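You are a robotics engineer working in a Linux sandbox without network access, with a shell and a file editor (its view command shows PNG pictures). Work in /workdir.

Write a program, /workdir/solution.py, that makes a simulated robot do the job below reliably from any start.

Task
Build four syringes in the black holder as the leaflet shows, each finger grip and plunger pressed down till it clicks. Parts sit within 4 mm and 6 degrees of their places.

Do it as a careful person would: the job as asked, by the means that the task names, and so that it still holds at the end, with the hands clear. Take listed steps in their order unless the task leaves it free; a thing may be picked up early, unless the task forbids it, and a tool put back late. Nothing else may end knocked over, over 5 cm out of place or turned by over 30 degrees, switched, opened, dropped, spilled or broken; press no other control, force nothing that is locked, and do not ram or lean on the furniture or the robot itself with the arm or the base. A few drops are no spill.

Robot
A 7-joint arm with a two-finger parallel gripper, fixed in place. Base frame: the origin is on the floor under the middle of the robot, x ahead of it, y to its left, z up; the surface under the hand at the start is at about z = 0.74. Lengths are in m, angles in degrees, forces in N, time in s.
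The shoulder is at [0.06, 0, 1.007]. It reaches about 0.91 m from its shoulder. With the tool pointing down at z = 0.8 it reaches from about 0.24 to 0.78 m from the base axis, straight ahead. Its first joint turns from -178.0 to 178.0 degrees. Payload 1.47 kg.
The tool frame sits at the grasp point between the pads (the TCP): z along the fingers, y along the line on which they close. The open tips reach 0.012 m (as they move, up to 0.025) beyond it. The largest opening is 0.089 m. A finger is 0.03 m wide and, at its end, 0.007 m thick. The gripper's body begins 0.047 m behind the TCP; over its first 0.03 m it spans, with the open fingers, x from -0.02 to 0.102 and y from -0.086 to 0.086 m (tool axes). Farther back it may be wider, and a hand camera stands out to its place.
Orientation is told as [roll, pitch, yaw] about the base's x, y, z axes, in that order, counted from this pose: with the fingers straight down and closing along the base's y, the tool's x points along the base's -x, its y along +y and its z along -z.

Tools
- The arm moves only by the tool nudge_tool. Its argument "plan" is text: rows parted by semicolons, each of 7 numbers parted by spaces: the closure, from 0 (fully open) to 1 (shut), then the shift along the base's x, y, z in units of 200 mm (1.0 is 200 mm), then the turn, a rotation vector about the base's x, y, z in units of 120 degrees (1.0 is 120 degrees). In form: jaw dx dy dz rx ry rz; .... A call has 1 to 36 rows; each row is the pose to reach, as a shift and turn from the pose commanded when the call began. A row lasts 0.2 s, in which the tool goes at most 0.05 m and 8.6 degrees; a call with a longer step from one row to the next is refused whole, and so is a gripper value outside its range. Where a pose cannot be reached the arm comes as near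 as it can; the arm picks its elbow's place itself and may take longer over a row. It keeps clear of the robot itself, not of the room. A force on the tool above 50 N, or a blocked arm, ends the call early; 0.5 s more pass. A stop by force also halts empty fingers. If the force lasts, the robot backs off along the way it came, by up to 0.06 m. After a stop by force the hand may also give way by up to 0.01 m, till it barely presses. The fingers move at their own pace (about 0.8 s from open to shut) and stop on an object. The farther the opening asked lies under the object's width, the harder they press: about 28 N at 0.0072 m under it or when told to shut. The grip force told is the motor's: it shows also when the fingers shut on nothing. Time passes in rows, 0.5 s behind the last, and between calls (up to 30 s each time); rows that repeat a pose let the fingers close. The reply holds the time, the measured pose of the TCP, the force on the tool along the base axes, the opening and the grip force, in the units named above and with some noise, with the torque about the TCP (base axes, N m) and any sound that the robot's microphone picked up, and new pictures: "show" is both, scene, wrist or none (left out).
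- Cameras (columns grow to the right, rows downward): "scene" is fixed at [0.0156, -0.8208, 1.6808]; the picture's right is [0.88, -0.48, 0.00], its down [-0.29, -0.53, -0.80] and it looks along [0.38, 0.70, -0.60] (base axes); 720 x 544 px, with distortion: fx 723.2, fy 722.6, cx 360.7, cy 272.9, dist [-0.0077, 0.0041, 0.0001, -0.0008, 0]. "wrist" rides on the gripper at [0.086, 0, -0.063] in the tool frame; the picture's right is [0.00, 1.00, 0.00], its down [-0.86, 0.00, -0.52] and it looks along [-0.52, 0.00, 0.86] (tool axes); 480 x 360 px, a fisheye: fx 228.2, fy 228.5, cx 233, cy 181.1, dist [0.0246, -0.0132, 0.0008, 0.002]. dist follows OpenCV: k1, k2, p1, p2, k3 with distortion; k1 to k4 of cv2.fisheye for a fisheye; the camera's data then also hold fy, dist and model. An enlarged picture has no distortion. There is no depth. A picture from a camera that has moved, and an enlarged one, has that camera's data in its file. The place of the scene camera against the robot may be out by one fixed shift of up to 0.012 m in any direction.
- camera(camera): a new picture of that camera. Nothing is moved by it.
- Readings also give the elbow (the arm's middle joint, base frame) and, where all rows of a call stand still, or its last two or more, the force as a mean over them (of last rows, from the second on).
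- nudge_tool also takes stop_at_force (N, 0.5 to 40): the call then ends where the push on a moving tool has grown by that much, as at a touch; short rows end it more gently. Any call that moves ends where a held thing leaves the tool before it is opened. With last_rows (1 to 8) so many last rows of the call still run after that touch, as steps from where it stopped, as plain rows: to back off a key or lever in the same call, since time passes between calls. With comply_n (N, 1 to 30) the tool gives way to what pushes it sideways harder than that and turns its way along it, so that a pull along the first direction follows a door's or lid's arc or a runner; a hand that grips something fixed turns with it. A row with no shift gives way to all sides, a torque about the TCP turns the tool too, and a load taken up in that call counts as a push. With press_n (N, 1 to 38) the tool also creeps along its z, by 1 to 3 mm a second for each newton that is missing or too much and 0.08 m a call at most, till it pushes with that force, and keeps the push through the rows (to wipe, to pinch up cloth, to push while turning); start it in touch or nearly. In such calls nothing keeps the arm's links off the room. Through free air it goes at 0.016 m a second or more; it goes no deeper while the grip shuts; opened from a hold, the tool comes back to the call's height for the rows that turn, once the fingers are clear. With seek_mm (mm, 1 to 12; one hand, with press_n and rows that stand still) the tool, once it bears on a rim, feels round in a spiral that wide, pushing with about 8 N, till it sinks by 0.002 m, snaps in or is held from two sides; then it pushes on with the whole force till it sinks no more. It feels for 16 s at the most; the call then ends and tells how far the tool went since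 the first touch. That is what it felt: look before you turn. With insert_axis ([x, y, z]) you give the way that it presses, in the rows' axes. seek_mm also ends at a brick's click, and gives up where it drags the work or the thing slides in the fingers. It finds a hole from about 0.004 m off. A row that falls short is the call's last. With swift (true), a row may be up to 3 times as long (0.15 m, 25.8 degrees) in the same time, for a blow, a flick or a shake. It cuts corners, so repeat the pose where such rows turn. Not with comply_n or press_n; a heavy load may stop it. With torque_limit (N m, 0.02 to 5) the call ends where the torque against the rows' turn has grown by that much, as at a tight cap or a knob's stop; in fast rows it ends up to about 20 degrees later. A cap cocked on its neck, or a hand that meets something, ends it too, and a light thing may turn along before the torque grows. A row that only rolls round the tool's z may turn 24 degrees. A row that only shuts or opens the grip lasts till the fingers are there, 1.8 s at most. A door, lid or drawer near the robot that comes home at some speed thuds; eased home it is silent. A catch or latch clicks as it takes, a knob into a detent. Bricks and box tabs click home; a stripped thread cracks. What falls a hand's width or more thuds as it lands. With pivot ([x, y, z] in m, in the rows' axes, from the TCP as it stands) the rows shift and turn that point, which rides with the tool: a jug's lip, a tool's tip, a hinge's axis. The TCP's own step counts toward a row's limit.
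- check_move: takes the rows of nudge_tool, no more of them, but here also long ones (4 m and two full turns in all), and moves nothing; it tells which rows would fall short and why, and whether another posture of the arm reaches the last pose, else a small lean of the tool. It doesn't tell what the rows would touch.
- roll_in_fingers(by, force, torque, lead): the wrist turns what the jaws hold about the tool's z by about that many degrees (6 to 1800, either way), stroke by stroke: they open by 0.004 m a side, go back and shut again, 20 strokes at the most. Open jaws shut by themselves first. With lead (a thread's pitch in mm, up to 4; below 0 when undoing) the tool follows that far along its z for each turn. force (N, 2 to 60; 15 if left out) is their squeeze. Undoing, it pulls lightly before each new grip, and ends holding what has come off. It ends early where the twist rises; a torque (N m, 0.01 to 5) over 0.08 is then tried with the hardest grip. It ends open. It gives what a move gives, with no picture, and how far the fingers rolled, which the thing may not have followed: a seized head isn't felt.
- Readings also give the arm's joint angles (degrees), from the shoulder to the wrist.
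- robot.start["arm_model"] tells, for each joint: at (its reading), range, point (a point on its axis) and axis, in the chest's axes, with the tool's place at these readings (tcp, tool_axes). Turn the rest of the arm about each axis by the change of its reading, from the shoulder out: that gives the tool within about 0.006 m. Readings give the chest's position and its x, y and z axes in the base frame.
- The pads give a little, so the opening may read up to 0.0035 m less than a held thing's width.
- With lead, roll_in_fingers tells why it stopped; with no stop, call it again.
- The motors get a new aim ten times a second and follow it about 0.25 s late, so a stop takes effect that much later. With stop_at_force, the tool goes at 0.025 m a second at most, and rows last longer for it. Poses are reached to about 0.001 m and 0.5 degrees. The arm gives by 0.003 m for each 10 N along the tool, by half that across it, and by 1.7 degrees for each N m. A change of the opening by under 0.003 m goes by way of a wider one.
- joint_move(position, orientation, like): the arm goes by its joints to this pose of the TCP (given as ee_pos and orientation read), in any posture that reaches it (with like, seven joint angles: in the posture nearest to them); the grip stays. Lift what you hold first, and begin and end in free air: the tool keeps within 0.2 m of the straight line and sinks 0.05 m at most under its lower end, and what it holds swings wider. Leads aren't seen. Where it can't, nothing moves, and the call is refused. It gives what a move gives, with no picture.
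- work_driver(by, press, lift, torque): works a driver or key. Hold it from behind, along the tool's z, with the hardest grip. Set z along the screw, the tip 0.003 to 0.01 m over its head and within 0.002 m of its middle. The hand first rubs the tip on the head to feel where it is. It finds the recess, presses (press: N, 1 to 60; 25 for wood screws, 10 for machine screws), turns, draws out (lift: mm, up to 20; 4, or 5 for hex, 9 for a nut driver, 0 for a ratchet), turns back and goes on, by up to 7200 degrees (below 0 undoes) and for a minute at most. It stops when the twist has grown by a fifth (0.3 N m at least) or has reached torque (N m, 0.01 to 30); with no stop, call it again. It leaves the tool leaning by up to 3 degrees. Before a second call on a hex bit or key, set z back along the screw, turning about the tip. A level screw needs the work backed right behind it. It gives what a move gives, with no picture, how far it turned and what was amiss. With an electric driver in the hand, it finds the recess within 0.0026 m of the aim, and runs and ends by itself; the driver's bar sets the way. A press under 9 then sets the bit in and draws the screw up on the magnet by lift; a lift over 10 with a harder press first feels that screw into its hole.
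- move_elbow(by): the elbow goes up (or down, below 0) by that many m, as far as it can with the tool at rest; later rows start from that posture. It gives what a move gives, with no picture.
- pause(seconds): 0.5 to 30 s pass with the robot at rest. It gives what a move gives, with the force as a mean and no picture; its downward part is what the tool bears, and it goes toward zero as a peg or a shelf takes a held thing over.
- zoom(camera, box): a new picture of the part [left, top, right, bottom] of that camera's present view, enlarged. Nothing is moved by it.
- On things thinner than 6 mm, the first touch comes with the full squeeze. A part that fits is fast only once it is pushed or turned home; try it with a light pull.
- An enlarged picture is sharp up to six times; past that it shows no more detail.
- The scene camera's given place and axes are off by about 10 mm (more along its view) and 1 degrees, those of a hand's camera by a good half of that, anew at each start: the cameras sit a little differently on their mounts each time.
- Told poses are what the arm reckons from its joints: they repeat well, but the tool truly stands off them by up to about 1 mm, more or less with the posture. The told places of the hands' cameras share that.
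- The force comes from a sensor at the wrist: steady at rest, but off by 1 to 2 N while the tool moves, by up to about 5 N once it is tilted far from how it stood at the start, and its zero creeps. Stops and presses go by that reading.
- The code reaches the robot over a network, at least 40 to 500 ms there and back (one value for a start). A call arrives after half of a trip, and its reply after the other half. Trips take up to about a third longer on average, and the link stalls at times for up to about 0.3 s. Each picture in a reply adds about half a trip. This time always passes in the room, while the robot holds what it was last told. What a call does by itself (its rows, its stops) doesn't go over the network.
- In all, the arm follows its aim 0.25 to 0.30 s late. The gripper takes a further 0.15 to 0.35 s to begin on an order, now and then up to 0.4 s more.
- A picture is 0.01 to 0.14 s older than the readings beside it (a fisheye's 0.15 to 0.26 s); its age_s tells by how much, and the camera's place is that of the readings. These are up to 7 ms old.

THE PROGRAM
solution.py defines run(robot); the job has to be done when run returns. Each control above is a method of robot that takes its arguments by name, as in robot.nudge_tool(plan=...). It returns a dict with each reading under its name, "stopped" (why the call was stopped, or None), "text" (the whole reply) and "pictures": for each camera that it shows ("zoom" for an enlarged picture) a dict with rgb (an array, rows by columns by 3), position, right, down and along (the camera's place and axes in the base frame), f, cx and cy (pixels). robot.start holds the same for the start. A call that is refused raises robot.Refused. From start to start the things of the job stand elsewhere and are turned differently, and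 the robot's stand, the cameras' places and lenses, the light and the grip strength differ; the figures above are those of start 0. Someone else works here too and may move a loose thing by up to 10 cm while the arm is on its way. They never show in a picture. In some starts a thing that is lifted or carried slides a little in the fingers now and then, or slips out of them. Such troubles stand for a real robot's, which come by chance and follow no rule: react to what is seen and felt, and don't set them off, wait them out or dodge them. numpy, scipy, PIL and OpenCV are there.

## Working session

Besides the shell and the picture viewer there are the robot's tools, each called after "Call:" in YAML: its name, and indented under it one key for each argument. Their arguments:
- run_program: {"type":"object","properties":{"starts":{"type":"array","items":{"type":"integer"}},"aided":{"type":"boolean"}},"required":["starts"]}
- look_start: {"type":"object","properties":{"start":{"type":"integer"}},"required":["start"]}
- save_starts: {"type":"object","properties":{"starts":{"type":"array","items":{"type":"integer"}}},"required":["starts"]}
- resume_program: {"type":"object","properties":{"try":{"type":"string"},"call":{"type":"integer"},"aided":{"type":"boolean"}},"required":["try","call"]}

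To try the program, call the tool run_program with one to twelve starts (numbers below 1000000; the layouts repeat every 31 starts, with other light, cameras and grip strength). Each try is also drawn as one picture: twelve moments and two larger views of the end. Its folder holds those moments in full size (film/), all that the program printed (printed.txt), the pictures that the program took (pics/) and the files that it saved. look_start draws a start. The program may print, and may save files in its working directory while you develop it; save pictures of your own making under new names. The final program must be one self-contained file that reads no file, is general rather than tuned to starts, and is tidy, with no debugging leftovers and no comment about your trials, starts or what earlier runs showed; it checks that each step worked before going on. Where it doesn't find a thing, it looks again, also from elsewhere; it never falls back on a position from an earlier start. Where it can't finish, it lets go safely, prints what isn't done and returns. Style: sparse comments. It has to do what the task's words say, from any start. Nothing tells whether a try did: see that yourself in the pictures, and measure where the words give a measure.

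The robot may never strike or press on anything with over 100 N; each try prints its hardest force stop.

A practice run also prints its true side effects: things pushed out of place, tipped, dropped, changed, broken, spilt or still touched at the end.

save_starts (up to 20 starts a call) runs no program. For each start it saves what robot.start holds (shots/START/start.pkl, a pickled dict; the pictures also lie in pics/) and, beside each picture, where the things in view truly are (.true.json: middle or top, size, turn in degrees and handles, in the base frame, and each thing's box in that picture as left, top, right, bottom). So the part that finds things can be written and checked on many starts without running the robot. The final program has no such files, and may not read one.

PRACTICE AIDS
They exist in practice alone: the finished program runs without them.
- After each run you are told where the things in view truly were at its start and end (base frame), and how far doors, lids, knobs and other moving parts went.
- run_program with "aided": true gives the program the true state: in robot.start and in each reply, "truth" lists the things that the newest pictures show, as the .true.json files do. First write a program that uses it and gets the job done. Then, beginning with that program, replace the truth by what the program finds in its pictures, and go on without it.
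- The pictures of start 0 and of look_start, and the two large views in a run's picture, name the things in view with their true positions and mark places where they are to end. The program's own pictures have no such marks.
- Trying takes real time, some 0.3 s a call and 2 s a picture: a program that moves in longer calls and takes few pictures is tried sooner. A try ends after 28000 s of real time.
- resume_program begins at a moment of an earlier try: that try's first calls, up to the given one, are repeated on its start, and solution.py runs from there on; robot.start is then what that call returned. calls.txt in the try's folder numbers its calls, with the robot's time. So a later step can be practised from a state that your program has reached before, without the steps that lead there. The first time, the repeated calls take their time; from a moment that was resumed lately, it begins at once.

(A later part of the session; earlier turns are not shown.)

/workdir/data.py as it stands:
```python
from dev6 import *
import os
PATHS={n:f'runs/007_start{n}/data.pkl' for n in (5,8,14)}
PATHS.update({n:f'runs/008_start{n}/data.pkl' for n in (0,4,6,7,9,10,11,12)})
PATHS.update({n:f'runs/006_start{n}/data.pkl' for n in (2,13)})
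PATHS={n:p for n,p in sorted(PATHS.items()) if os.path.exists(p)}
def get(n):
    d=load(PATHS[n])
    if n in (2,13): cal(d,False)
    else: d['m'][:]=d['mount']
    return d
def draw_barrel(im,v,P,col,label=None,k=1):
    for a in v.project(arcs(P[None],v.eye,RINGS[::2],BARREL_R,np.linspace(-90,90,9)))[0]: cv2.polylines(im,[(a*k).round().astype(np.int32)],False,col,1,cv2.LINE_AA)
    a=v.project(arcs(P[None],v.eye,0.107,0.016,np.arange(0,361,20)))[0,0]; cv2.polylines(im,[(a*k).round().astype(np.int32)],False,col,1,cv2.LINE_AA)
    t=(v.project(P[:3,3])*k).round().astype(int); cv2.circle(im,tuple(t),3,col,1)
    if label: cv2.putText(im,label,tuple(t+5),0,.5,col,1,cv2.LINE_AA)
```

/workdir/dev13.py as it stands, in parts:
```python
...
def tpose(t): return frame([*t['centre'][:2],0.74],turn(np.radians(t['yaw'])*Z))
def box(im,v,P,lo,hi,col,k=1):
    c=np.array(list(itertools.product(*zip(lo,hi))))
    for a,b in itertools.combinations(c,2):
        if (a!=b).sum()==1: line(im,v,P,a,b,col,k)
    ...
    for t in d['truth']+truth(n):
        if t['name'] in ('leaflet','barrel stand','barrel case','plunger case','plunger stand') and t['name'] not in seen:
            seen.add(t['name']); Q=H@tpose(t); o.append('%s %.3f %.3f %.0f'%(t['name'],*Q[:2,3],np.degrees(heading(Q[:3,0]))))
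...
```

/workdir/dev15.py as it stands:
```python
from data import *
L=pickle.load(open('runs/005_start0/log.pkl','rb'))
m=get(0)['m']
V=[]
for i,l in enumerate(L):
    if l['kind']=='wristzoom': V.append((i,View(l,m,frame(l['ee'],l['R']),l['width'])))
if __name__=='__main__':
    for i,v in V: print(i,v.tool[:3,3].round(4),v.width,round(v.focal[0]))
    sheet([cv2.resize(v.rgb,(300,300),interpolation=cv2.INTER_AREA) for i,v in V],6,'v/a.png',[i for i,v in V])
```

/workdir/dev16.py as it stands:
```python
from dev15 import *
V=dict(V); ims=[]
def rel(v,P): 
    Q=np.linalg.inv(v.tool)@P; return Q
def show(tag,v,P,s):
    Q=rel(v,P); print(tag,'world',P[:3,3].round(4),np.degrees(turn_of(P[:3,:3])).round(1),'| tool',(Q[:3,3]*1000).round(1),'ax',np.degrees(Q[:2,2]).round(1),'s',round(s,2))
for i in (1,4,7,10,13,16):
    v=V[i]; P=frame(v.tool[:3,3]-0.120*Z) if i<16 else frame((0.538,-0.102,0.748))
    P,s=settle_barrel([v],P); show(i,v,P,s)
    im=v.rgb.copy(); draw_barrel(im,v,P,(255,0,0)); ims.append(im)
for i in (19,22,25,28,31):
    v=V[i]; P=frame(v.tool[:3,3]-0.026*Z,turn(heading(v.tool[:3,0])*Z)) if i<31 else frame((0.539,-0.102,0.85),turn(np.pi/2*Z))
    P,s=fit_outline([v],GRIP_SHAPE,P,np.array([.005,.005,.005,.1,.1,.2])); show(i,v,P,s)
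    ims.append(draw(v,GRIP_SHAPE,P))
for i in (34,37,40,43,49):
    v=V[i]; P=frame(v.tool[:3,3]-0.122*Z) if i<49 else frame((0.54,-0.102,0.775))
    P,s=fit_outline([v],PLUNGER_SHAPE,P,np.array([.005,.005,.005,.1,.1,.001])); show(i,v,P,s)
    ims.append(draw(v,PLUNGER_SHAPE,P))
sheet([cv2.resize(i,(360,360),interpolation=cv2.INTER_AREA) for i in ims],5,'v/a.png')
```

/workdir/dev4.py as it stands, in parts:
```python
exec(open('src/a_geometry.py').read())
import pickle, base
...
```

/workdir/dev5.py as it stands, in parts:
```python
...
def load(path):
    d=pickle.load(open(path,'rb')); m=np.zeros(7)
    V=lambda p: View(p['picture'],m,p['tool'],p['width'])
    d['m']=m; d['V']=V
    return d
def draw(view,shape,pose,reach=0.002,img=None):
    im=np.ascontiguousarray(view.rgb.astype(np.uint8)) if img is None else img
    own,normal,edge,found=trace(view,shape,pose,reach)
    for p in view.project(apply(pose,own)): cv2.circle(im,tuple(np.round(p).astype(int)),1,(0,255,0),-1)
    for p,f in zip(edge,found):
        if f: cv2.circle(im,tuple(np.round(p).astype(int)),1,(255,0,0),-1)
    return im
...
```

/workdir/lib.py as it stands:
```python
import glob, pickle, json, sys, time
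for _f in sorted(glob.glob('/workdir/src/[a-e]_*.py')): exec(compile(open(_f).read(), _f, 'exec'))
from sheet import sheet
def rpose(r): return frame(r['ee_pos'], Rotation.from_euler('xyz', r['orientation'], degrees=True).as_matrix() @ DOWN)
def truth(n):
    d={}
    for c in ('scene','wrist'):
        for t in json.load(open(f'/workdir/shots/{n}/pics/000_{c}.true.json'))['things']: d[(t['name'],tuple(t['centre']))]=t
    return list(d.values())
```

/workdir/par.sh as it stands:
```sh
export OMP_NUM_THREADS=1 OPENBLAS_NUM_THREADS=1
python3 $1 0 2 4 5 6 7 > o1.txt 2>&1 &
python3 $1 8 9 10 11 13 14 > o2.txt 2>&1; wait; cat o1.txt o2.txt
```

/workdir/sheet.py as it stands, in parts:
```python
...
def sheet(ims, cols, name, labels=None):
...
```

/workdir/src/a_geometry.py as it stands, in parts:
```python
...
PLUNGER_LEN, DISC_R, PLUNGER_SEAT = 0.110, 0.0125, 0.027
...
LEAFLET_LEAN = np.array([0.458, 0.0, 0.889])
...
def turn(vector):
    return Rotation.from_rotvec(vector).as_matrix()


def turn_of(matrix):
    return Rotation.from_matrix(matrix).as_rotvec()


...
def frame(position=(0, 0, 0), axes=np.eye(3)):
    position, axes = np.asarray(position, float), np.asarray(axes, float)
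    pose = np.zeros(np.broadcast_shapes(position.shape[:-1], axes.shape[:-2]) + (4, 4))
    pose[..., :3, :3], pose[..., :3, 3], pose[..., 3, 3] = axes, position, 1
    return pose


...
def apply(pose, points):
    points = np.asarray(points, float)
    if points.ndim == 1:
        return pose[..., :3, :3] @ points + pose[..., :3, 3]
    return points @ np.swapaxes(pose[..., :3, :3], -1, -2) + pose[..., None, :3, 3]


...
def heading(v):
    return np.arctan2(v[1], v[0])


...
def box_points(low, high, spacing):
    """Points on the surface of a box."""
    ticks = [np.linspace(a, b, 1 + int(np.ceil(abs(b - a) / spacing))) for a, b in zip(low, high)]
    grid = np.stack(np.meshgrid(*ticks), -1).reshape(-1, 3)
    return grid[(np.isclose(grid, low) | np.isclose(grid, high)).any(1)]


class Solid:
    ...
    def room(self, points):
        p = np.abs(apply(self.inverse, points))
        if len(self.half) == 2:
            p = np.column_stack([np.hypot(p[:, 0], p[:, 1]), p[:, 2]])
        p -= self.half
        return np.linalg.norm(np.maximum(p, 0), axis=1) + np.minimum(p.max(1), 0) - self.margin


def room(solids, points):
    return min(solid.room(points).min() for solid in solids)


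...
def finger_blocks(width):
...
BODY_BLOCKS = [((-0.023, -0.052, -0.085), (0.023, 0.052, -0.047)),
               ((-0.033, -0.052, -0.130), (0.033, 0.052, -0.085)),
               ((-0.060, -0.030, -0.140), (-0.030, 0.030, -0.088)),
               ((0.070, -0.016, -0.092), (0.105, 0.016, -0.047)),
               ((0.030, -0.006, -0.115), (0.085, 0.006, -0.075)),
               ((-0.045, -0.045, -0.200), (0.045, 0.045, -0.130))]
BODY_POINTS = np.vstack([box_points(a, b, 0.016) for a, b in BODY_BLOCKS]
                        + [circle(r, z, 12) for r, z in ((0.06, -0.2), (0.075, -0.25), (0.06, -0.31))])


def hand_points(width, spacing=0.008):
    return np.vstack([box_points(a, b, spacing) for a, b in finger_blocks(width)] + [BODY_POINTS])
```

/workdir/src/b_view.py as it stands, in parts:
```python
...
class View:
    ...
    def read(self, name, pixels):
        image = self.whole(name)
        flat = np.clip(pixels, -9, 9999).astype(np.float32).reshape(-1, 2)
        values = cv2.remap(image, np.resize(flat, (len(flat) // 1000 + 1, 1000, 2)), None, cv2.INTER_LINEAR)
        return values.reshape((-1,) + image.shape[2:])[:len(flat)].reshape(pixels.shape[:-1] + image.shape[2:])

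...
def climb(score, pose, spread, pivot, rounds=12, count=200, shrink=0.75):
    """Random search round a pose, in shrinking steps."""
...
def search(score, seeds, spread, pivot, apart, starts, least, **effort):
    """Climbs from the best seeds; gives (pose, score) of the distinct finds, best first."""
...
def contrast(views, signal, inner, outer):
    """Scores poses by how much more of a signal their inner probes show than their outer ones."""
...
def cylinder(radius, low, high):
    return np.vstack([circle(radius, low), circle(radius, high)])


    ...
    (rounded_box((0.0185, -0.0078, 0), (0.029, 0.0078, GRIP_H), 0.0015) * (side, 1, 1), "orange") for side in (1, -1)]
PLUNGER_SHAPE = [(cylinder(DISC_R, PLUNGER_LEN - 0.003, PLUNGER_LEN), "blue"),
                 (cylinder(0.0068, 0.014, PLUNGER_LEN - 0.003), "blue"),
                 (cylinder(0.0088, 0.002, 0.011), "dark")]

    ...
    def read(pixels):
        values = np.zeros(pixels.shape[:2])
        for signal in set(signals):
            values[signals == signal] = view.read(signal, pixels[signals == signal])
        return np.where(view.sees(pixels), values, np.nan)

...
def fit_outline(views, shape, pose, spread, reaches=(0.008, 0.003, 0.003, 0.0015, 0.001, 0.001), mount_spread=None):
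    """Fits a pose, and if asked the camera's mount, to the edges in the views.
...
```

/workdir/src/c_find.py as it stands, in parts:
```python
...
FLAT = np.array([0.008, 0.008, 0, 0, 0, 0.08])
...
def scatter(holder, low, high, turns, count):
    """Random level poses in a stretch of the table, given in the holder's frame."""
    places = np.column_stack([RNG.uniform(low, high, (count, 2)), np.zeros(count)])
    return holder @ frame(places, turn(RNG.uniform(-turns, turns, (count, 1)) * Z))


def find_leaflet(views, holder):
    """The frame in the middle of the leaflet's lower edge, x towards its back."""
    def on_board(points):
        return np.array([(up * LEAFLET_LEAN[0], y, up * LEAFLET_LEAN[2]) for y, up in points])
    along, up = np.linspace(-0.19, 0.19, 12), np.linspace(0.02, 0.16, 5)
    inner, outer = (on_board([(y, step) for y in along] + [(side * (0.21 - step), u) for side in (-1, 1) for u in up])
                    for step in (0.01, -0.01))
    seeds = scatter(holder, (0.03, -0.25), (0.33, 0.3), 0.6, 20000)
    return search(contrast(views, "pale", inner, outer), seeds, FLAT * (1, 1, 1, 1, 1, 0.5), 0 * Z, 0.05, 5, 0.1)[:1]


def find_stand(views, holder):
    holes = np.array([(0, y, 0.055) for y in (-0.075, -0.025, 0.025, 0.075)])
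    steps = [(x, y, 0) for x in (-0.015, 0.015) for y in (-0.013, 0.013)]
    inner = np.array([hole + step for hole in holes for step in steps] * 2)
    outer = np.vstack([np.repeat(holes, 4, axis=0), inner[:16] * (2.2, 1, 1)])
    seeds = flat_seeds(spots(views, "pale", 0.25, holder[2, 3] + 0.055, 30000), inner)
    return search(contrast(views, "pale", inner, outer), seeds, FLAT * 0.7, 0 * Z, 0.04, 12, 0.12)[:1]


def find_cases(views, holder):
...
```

View /workdir/v/a.png

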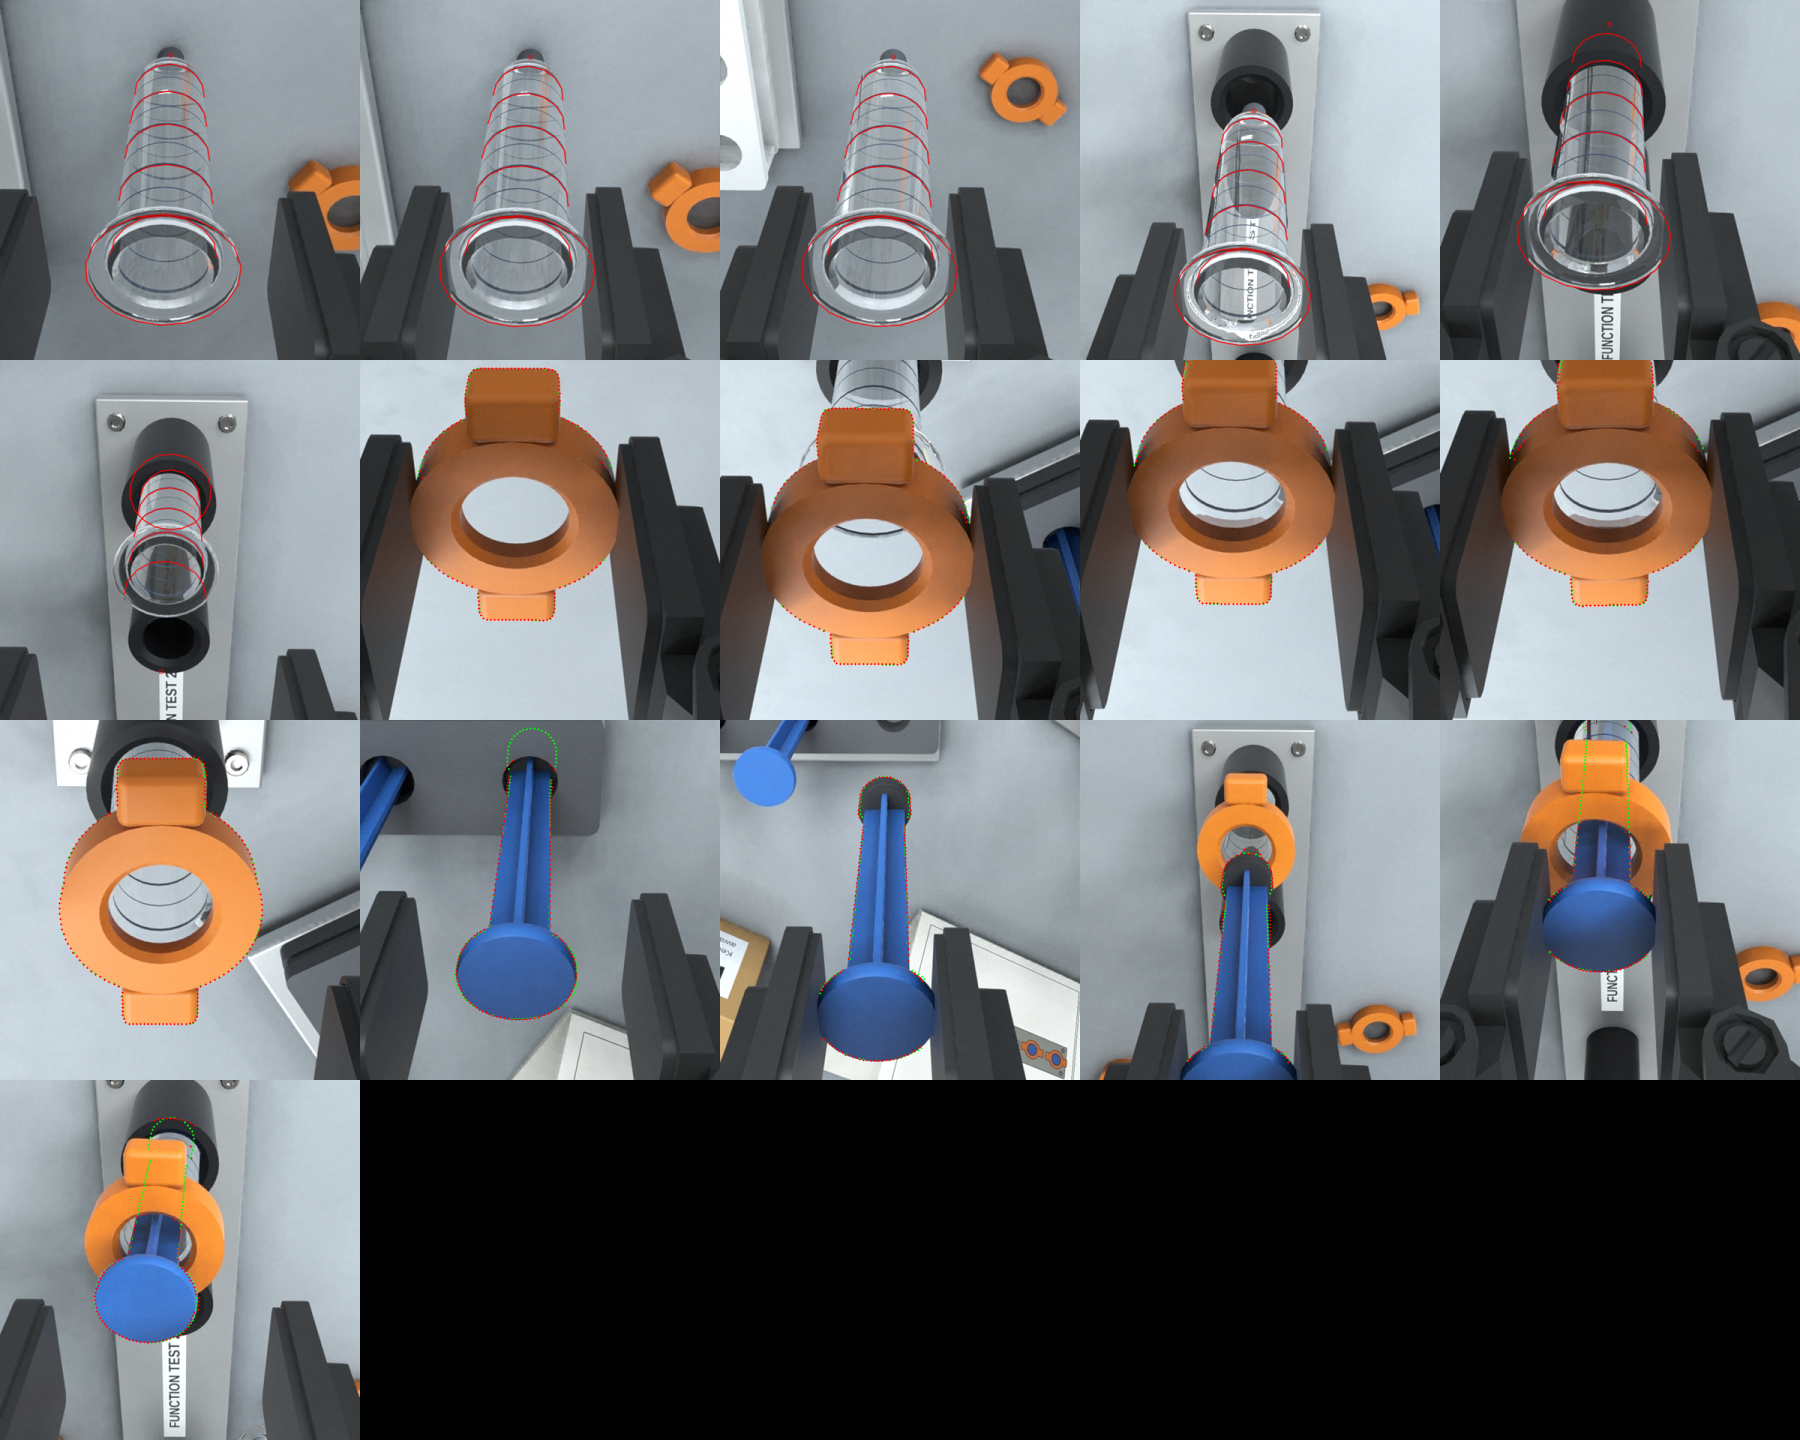

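```bash
cd /workdir
python3 - <<'E'
import re
p='src/a_geometry.py'; s=open(p).read()
s=s.replace('''        p = np.abs(apply(self.inverse, points))
        if len(self.half) == 2:
            p = np.column_stack([np.hypot(p[:, 0], p[:, 1]), p[:, 2]])
        p -= self.half
        return np.linalg.norm(np.maximum(p, 0), axis=1) + np.minimum(p.max(1), 0) - self.margin


def room(solids, points):
    return min(solid.room(points).min() for solid in solids)
''','''        p = np.abs(self.inverse[:3, :3] @ points.T + self.inverse[:3, 3:])
        if len(self.half) == 2:
            p = np.array([np.hypot(p[0], p[1]), p[2]])
        p -= self.half[:, None]
        return np.linalg.norm(np.maximum(p, 0), axis=0) + np.minimum(p.max(0), 0) - self.margin


def room(solids, points):
    """The distance of each point from the nearest solid, up to 0.1 m."""
    flat = points.reshape(-1, 3)
    least, low, high = np.full(len(flat), 0.1), flat.min(0), flat.max(0)
    for solid in solids:
        if solid.room((low + high)[None] / 2)[0] < np.linalg.norm(high - low) / 2 + 0.1:
            least = np.minimum(least, solid.room(flat))
    return least.reshape(points.shape[:-1])
''')
s=s.replace('''BODY_POINTS = np.vstack([box_points(a, b, 0.016) for a, b in BODY_BLOCKS]
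''','''BODY_POINTS = np.vstack([box_points(np.array(a) - 0.004, np.array(b) + 0.004, 0.02) for a, b in BODY_BLOCKS]
''')
s=s.replace('''def hand_points(width, spacing=0.008):
    return np.vstack([box_points(a, b, spacing) for a, b in finger_blocks(width)] + [BODY_POINTS])''','''def hand_points(*widths):
    """Points on the hand, with the fingers at each of the given openings."""
    blocks = [block for width in widths for block in finger_blocks(width)]
    return np.vstack([box_points(a, b, 0.011 if b[2] > 0 else 0.018) for a, b in blocks] + [BODY_POINTS])''')
open(p,'w').write(s)

p='src/b_view.py'; s=open(p).read()
s=s.replace('''                 (cylinder(0.0068, 0.014, PLUNGER_LEN - 0.003), "blue"),
''','''                 (np.vstack([box_points((-x, -y, 0.014), (x, y, PLUNGER_LEN - 0.003), 1)
                             for x, y in ((0.0075, 0.001), (0.001, 0.0075))]), "blue"),
''')
open(p,'w').write(s)
E
cat > dev17.py <<'E'
from dev15 import *
V=dict(V); ims=[]
print(len(hand_points(0.05,0.03)),len(hand_points(0.05)))
def show(tag,v,P,s):
    Q=np.linalg.inv(v.tool)@P; print(tag,'world',P[:3,3].round(4),'disc',apply(P,0.11*Z).round(4),np.degrees(turn_of(P[:3,:3])).round(1),'| tool tip',(Q[:3,3]*1000).round(1),'disc',(apply(Q,.11*Z)*1000).round(1),'s',round(s,2))
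for i in (34,37,40,43,49):
  for spin in (0,0.4,0.8,1.2):
    v=V[i]; P=frame(v.tool[:3,3]-0.122*Z,turn(spin*Z)) if i<49 else frame((0.54,-0.102,0.775),turn(spin*Z))
    P,s=fit_outline([v],PLUNGER_SHAPE,P,np.array([.005,.005,.005,.1,.1,.5])); show(i,v,P,s)
  ims.append(draw(v,PLUNGER_SHAPE,P))
sheet(ims[:3],3,'v/a.png')
E
python3 dev17.py
```

```text
1016 768
34 world [ 0.6201 -0.1937  0.7501] disc [ 0.6152 -0.1962  0.86  ] [ 1.2 -2.6  7.7] | tool tip [ -8.    0.3 123.6] disc [-1.9  0.3 13.7] s 0.93
34 world [ 0.6203 -0.1937  0.75  ] disc [ 0.6153 -0.1962  0.8599] [ 1.  -2.7 10.8] | tool tip [-8.200e+00  1.000e-01  1.237e+02] disc [-2.1  0.3 13.8] s 0.93
34 world [ 0.6206 -0.1941  0.7501] disc [ 0.6152 -0.1962  0.8599] [-0.1 -3.1 46.2] | tool tip [ -8.3  -0.4 123.6] disc [-2.   0.3 13.8] s 0.92
34 world [ 0.614  -0.1966  0.7513] disc [ 0.6141 -0.1967  0.8613] [ 0.1  0.  89.8] | tool tip [ -1.3   0.9 122.4] disc [-0.8  0.4 12.4] s 0.86
37 world [ 0.6143 -0.1983  0.8778] disc [ 0.6133 -0.1969  0.9878] [-0.8 -0.5 -1.1] | tool tip [ -0.7   0.3 122.8] disc [-0.   1.8 12.8] s 0.94
37 world [ 0.6144 -0.1983  0.8776] disc [ 0.6134 -0.1968  0.9876] [-0.8 -0.5 -0.6] | tool tip [ -0.8   0.3 122.9] disc [-0.2  1.7 13. ] s 0.94
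37 world [ 0.6147 -0.1988  0.8775] disc [ 0.6138 -0.1969  0.9874] [-1.1  0.1 58.1] | tool tip [ -0.8  -0.2 123.1] disc [-0.5  1.4 13.2] s 0.94
37 world [ 0.6146 -0.1989  0.8776] disc [ 0.6137 -0.197   0.9876] [-1.1  0.  58.5] | tool tip [ -0.7  -0.3 123. ] disc [-0.3  1.5 13. ] s 0.96
40 world [ 0.5387 -0.0995  0.8767] disc [ 0.5377 -0.0995  0.9867] [-0.1 -0.5 23.6] | tool tip [ -1.   -0.8 122.3] disc [-0.8  0.6 12.3] s 0.97
40 world [ 0.5389 -0.0997  0.8773] disc [ 0.5378 -0.1     0.9873] [ 0.  -0.6 26.6] | tool tip [ -0.8  -0.9 121.7] disc [-0.3  0.6 11.7] s 0.95
40 world [ 0.5386 -0.0998  0.8776] disc [ 0.5373 -0.1003  0.9876] [-0.1 -0.8 57. ] | tool tip [ -0.7  -0.6 121.4] disc [ 0.   1.1 11.4] s 0.9
40 world [ 0.5386 -0.0996  0.8771] disc [ 0.5373 -0.1     0.9871] [-0.1 -0.7 57.8] | tool tip [ -0.9  -0.6 121.9] disc [-0.4  1.  11.9] s 0.9
43 world [ 0.5374 -0.1001  0.7763] disc [ 0.5374 -0.0996  0.8863] [-0.2  0.  13.3] | tool tip [ -1.5   0.4 123.1] disc [-1.8  0.8 13.1] s 0.5
43 world [ 0.5393 -0.1014  0.7766] disc [ 0.5375 -0.0999  0.8866] [-1.  -0.7 28. ] | tool tip [ -0.2  -1.4 122.8] disc [-1.6  0.8 12.8] s 0.54
43 world [ 0.5374 -0.1021  0.7769] disc [ 0.5374 -0.1002  0.8869] [-0.9  0.5 55.3] | tool tip [  0.5   0.4 122.5] disc [-1.3  0.8 12.5] s 0.53
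43 world [ 0.5375 -0.101   0.7765] disc [ 0.5375 -0.0998  0.8865] [-0.6  0.3 57. ] | tool tip [ -0.7   0.4 122.9] disc [-1.6  0.8 12.9] s 0.54
49 world [ 0.5388 -0.0994  0.773 ] disc [ 0.5421 -0.0994  0.883 ] [ 0.3  1.7 21. ] | tool tip [ -1.5  -1.2 149.7] disc [-1.5 -4.1 39.7] s 0.61
49 world [ 0.5388 -0.0994  0.7731] disc [ 0.5421 -0.0995  0.8831] [ 0.4  1.7 22.5] | tool tip [ -1.5  -1.2 149.6] disc [-1.4 -4.1 39.6] s 0.63
49 world [ 0.5373 -0.0995  0.7735] disc [ 0.542  -0.0998  0.8834] [ 1.2  2.2 48.8] | tool tip [ -1.4   0.3 149.2] disc [-1.1 -4.  39.2] s 0.62
49 world [ 0.5371 -0.0993  0.7732] disc [ 0.5421 -0.0995  0.8831] [ 1.3  2.4 50.1] | tool tip [ -1.6   0.5 149.5] disc [-1.4 -4.1 39.6] s 0.62
```

View /workdir/v/a.png

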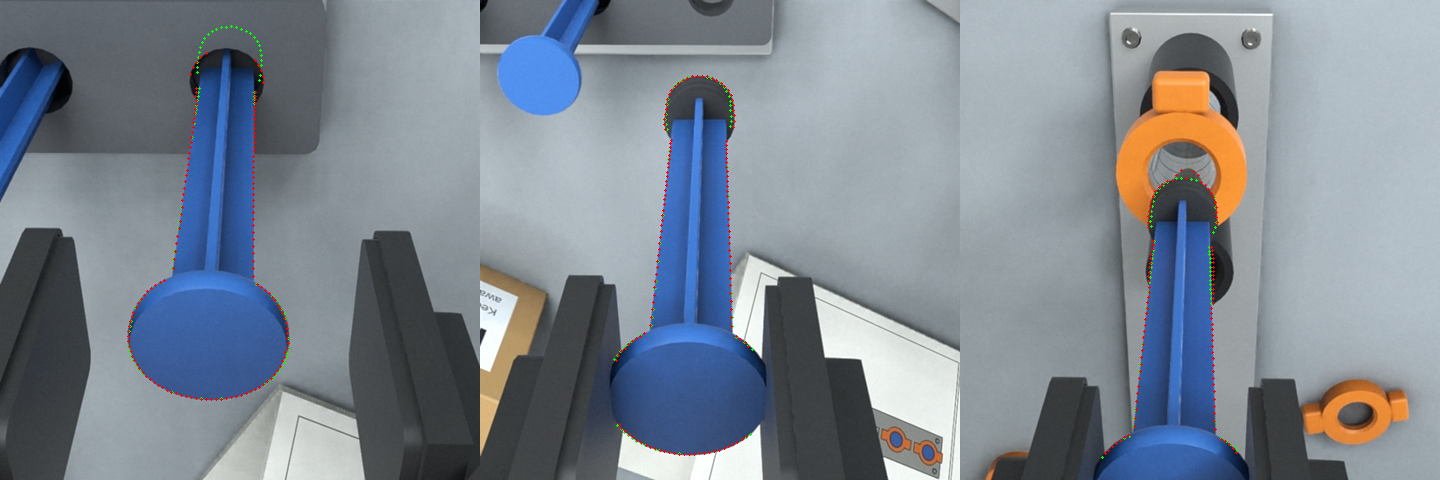

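```bash
cd /workdir && python3 - <<'E'
p='src/b_view.py'; s=open(p).read()
s=s.replace('''[(cylinder(DISC_R, PLUNGER_LEN - 0.003, PLUNGER_LEN), "blue"),''','''[(cylinder(DISC_R - 0.0002, PLUNGER_LEN - 0.003, PLUNGER_LEN), "blue"),''')
s=s.replace('''(cylinder(0.0088, 0.002, 0.011), "dark")]''','''(cylinder(0.009, 0.002, 0.012), "dark")]''')
open(p,'w').write(s)
p='src/c_find.py'; s=open(p).read()
a=s.index('def find_leaflet'); b=s.index('def find_stand')
s=s[:a]+'''def find_leaflet(views, holder):
    """The frame in the middle of the leaflet's lower edge, x towards its back."""
    def edges(step):
        points = [(y, step) for y in np.linspace(-0.19, 0.19, 12)]
        points += [(side * (0.21 - step), up) for side in (-1, 1) for up in np.linspace(0.02, 0.16, 5)]
        return np.array([y * Y + up * LEAFLET_LEAN for y, up in points])
    rough, fine = (contrast(views, "pale", edges(step), edges(-step)) for step in (0.01, 0.004))
    seeds, spread = scatter(holder, (0.03, -0.25), (0.33, 0.3), 0.6, 20000), FLAT * (1, 1, 1, 1, 1, 0.5)
    return [climb(fine, pose, spread / 2, 0 * Z) for pose, _ in search(rough, seeds, spread, 0 * Z, 0.05, 5, 0.1)[:1]]


'''+s[b:]
open(p,'w').write(s)
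E
cat > dev18.py <<'E'
from dev13 import *
ns=[int(a) for a in sys.argv[1:]] or list(PATHS)
for n in ns:
    d=get(n); H=np.linalg.inv(d['holder']); tr=d['truth']+truth(n)
    views=[d['V'](w) for w,f in d['survey']]
    def rep(name,F,off=np.zeros(3),dyaw=0,mod=180):
        T=[t for t in tr if name in t['name']]; o=[]
        for P,s in F[:6]:
            c=apply(P,off); e=[np.linalg.norm(c[:2]-t['centre'][:2]) for t in T]; i=int(np.argmin(e))
            o.append('%.2f[%s %.0f]'%(s,(P[:2,:2].T@(c[:2]-T[i]['centre'][:2])*1000).round(),(np.degrees(heading(P[:3,0]))-T[i]['yaw']-dyaw+90)%180-90))
        return name[:5]+' '+' '.join(o)
    print(n,rep('leaflet',find_leaflet(views,d['holder']),0.0965*X,90),rep('barrel stand',find_stand(views,d['holder'])),rep('case',find_cases(views,d['holder']),dyaw=90))
E
sh par.sh dev18.py; python3 - <<'E'
import sys; sys.path.insert(0,'/workdir')
from lib import *
for t in truth(2): print(t)
s=pickle.load(open('shots/2/start.pkl','rb')); print(s['arm_model'])
E
```

```text
0 leafl 0.37[[ 4. -1.] -0] barre 0.47[[ 0. -4.] -1] case 0.39[[30.  5.] -16] 0.33[[ 70. 841.] 4]
2 leafl 0.40[[ 3. -1.] -1] barre 0.47[[ 0. -4.] 0] case 0.39[[28. 10.] -17] 0.37[[-356.  750.] -28]
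4 leafl 0.39[[ 2. -3.] -0] barre 0.50[[2. 4.] -1] case 0.42[[35.  8.] -13] 0.33[[ 77. 838.] 5]
5 leafl 0.37[[ 2. -0.] 0] barre 0.48[[-0.  3.] -1] case 0.34[[ 87. 839.] 5] 0.29[[53. -4.] 15]
6 leafl 0.36[[ 3. -2.] -0] barre 0.50[[-0.  3.] -0] case 0.42[[34.  9.] -12] 0.33[[ -7. 854.] -1]
7 leafl 0.34[[ 1. -1.] -0] barre 0.48[[3. 5.] -0] case 0.33[[-240.  801.] -19] 0.27[[ -37. -158.] 21]
8 leafl 0.37[[ 4. -2.] -0] barre 0.49[[-0.  4.] 1] case 0.42[[34.  8.] -13] 0.38[[ 59. 842.] 3]
9 leafl 0.38[[1. 0.] -0] barre 0.48[[2. 2.] -2] case 0.34[[-41. 855.] -3] 0.32[[51. -6.] 16]
10 leafl 0.37[[ 3. -3.] 0] barre 0.49[[-0.  7.] -1] case 0.42[[31.  6.] -15] 0.35[[ 10. 843.] 0]
11 leafl 0.41[[ 2. -1.] 0] barre 0.49[[2. 3.] -1] case 0.38[[ 28. 841.] 2] 0.26[[24. 10.] -15]
13 leafl 0.43[[ 4. -1.] -0] barre 0.50[[-3. -2.] 0] case 0.39[[ 43. 847.] -2] 0.31[[-12.  11.] 1]
14 leafl 0.40[[2. 0.] -0] barre 0.49[[2. 5.] -0] case 0.35[[-37. 856.] -4] 0.35[[31.  9.] -15]
{'name': 'glass barrel', 'centre': [0.495, 0.184, 0.793], 'size': [0.032, 0.032, 0.107], 'yaw': 118.0, 'tilt': 0, 'foot_top_z': [0.74, 0.847], 'box': [431, 139, 468, 169]}
{'name': 'glass barrel', 'centre': [0.553, 0.356, 0.793], 'size': [0.032, 0.032, 0.107], 'yaw': -177.0, 'tilt': 0, 'foot_top_z': [0.74, 0.847], 'box': [462, 165, 489, 192]}
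{'name': 'glass barrel', 'centre': [0.475, 0.264, 0.793], 'size': [0.032, 0.032, 0.107], 'yaw': -18.0, 'tilt': 0, 'foot_top_z': [0.74, 0.847], 'box': [452, 134, 487, 162]}
{'name': 'glass barrel', 'centre': [0.791, 0.34, 0.775], 'size': [0.032, 0.032, 0.107], 'yaw': -95.0, 'tilt': 52, 'foot_top_z': [0.725, 0.825], 'box': [422, 230, 446, 246]}
{'name': 'finger grip', 'centre': [0.748, 0.157, 0.745], 'size': [0.058, 0.039, 0.01], 'yaw': -90.0, 'tilt': 0, 'foot_top_z': [0.74, 0.75], 'box': [382, 220, 401, 234]}
{'name': 'plunger', 'centre': [0.582, -0.198, 0.807], 'size': [0.025, 0.025, 0.11], 'yaw': -73.0, 'tilt': 0, 'foot_top_z': [0.752, 0.862], 'box': [271, 172, 293, 215]}
{'name': 'finger grip', 'centre': [0.479, 0.129, 0.745], 'size': [0.058, 0.039, 0.01], 'yaw': 70.0, 'tilt': 0, 'foot_top_z': [0.74, 0.75], 'box': [410, 120, 429, 142]}
{'name': 'plunger', 'centre': [0.596, -0.246, 0.807], 'size': [0.025, 0.025, 0.11], 'yaw': -53.0, 'tilt': 0, 'foot_top_z': [0.752, 0.862], 'box': [244, 180, 261, 221]}
{'name': 'finger grip', 'centre': [0.469, -0.087, 0.745], 'size': [0.058, 0.039, 0.01], 'yaw': 169.0, 'tilt': 0, 'foot_top_z': [0.74, 0.75], 'box': [326, 99, 350, 134]}
{'name': 'plunger', 'centre': [0.61, -0.294, 0.807], 'size': [0.025, 0.025, 0.11], 'yaw': -33.0, 'tilt': 0, 'foot_top_z': [0.752, 0.862], 'box': [213, 186, 229, 229]}
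{'name': 'finger grip', 'centre': [0.735, 0.014, 0.745], 'size': [0.058, 0.039, 0.01], 'yaw': -2.0, 'tilt': 0, 'foot_top_z': [0.74, 0.75], 'box': [342, 217, 358, 231]}
{'name': 'plunger', 'centre': [0.625, -0.342, 0.807], 'size': [0.025, 0.025, 0.11], 'yaw': -13.0, 'tilt': 0, 'foot_top_z': [0.752, 0.862], 'box': [183, 192, 203, 235]}
{'name': 'plunger stand', 'centre': [0.603, -0.27, 0.755], 'size': [0.068, 0.204, 0.031], 'yaw': 17.0, 'tilt': 0, 'foot_top_z': [0.74, 0.771], 'box': [182, 151, 290, 207]}
{'at': [-32.43, 0.18, -2.04, 100.65, 0.0, 79.18, 145.54], 'range': [[-175.0, 175.0], [-116.0, 118.0], [-175.0, 175.0], [-3.0, 181.0], [-175.0, 175.0], [-95.0, 178.0], [-175.0, 175.0]], 'point': [[0.06, 0.0, 0.0], [0.06, 0.0, 0.0], [0.0608, -0.0005, 0.293], [0.1041, -0.0302, 0.2928], [0.3934, -0.2289, 0.3046], [0.3934, -0.2289, 0.3046], [0.456, -0.2719, 0.2076]], 'axis': [[0.0, 0.0, 1.0], [0.5363, 0.844, 0.0], [0.0026, -0.0017, 1.0], [0.566, 0.8244, -0.0001], [0.8097, -0.556, -0.1879], [0.566, 0.8244, -0.0001], [-0.0002, 0.0, -1.0]], 'slides': [False, False, False, False, False, False, False], 'tcp': [0.456, -0.2719, 0.0578], 'tool_axes': [[-1.0, 0.0002, 0.0002], [0.0002, 1.0, 0.0], [-0.0002, 0.0, -1.0]]}
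```

```bash
cd /workdir && cat > dev19.py <<'E'
from dev13 import *
ims=[]
for n in (7,4):
    d=get(n); views=[d['V'](w) for w,f in d['survey']]; F=find_cases(views,d['holder'])
    for v in views:
        im=v.rgb.copy()
        for P,s in F: box(im,v,P,(-.07,-.125,0),(.07,.125,.085),(255,0,0))
        for t in d['truth']+truth(n):
            if 'case' in t['name']: s=np.array(t['size'])/2; box(im,v,tpose(t),(-s[0],-s[1],0),(s[0],s[1],2*s[2]),(0,255,0)); print(t)
        ims.append(im)
sheet(ims,4,'v/a.png')
E
python3 dev19.py | sort -u
```

```text
{'name': 'plunger case', 'centre': [0.888, -0.207, 0.782], 'size': [0.25, 0.14, 0.085], 'yaw': -89.0, 'tilt': 0, 'foot_top_z': [0.74, 0.825]}
```

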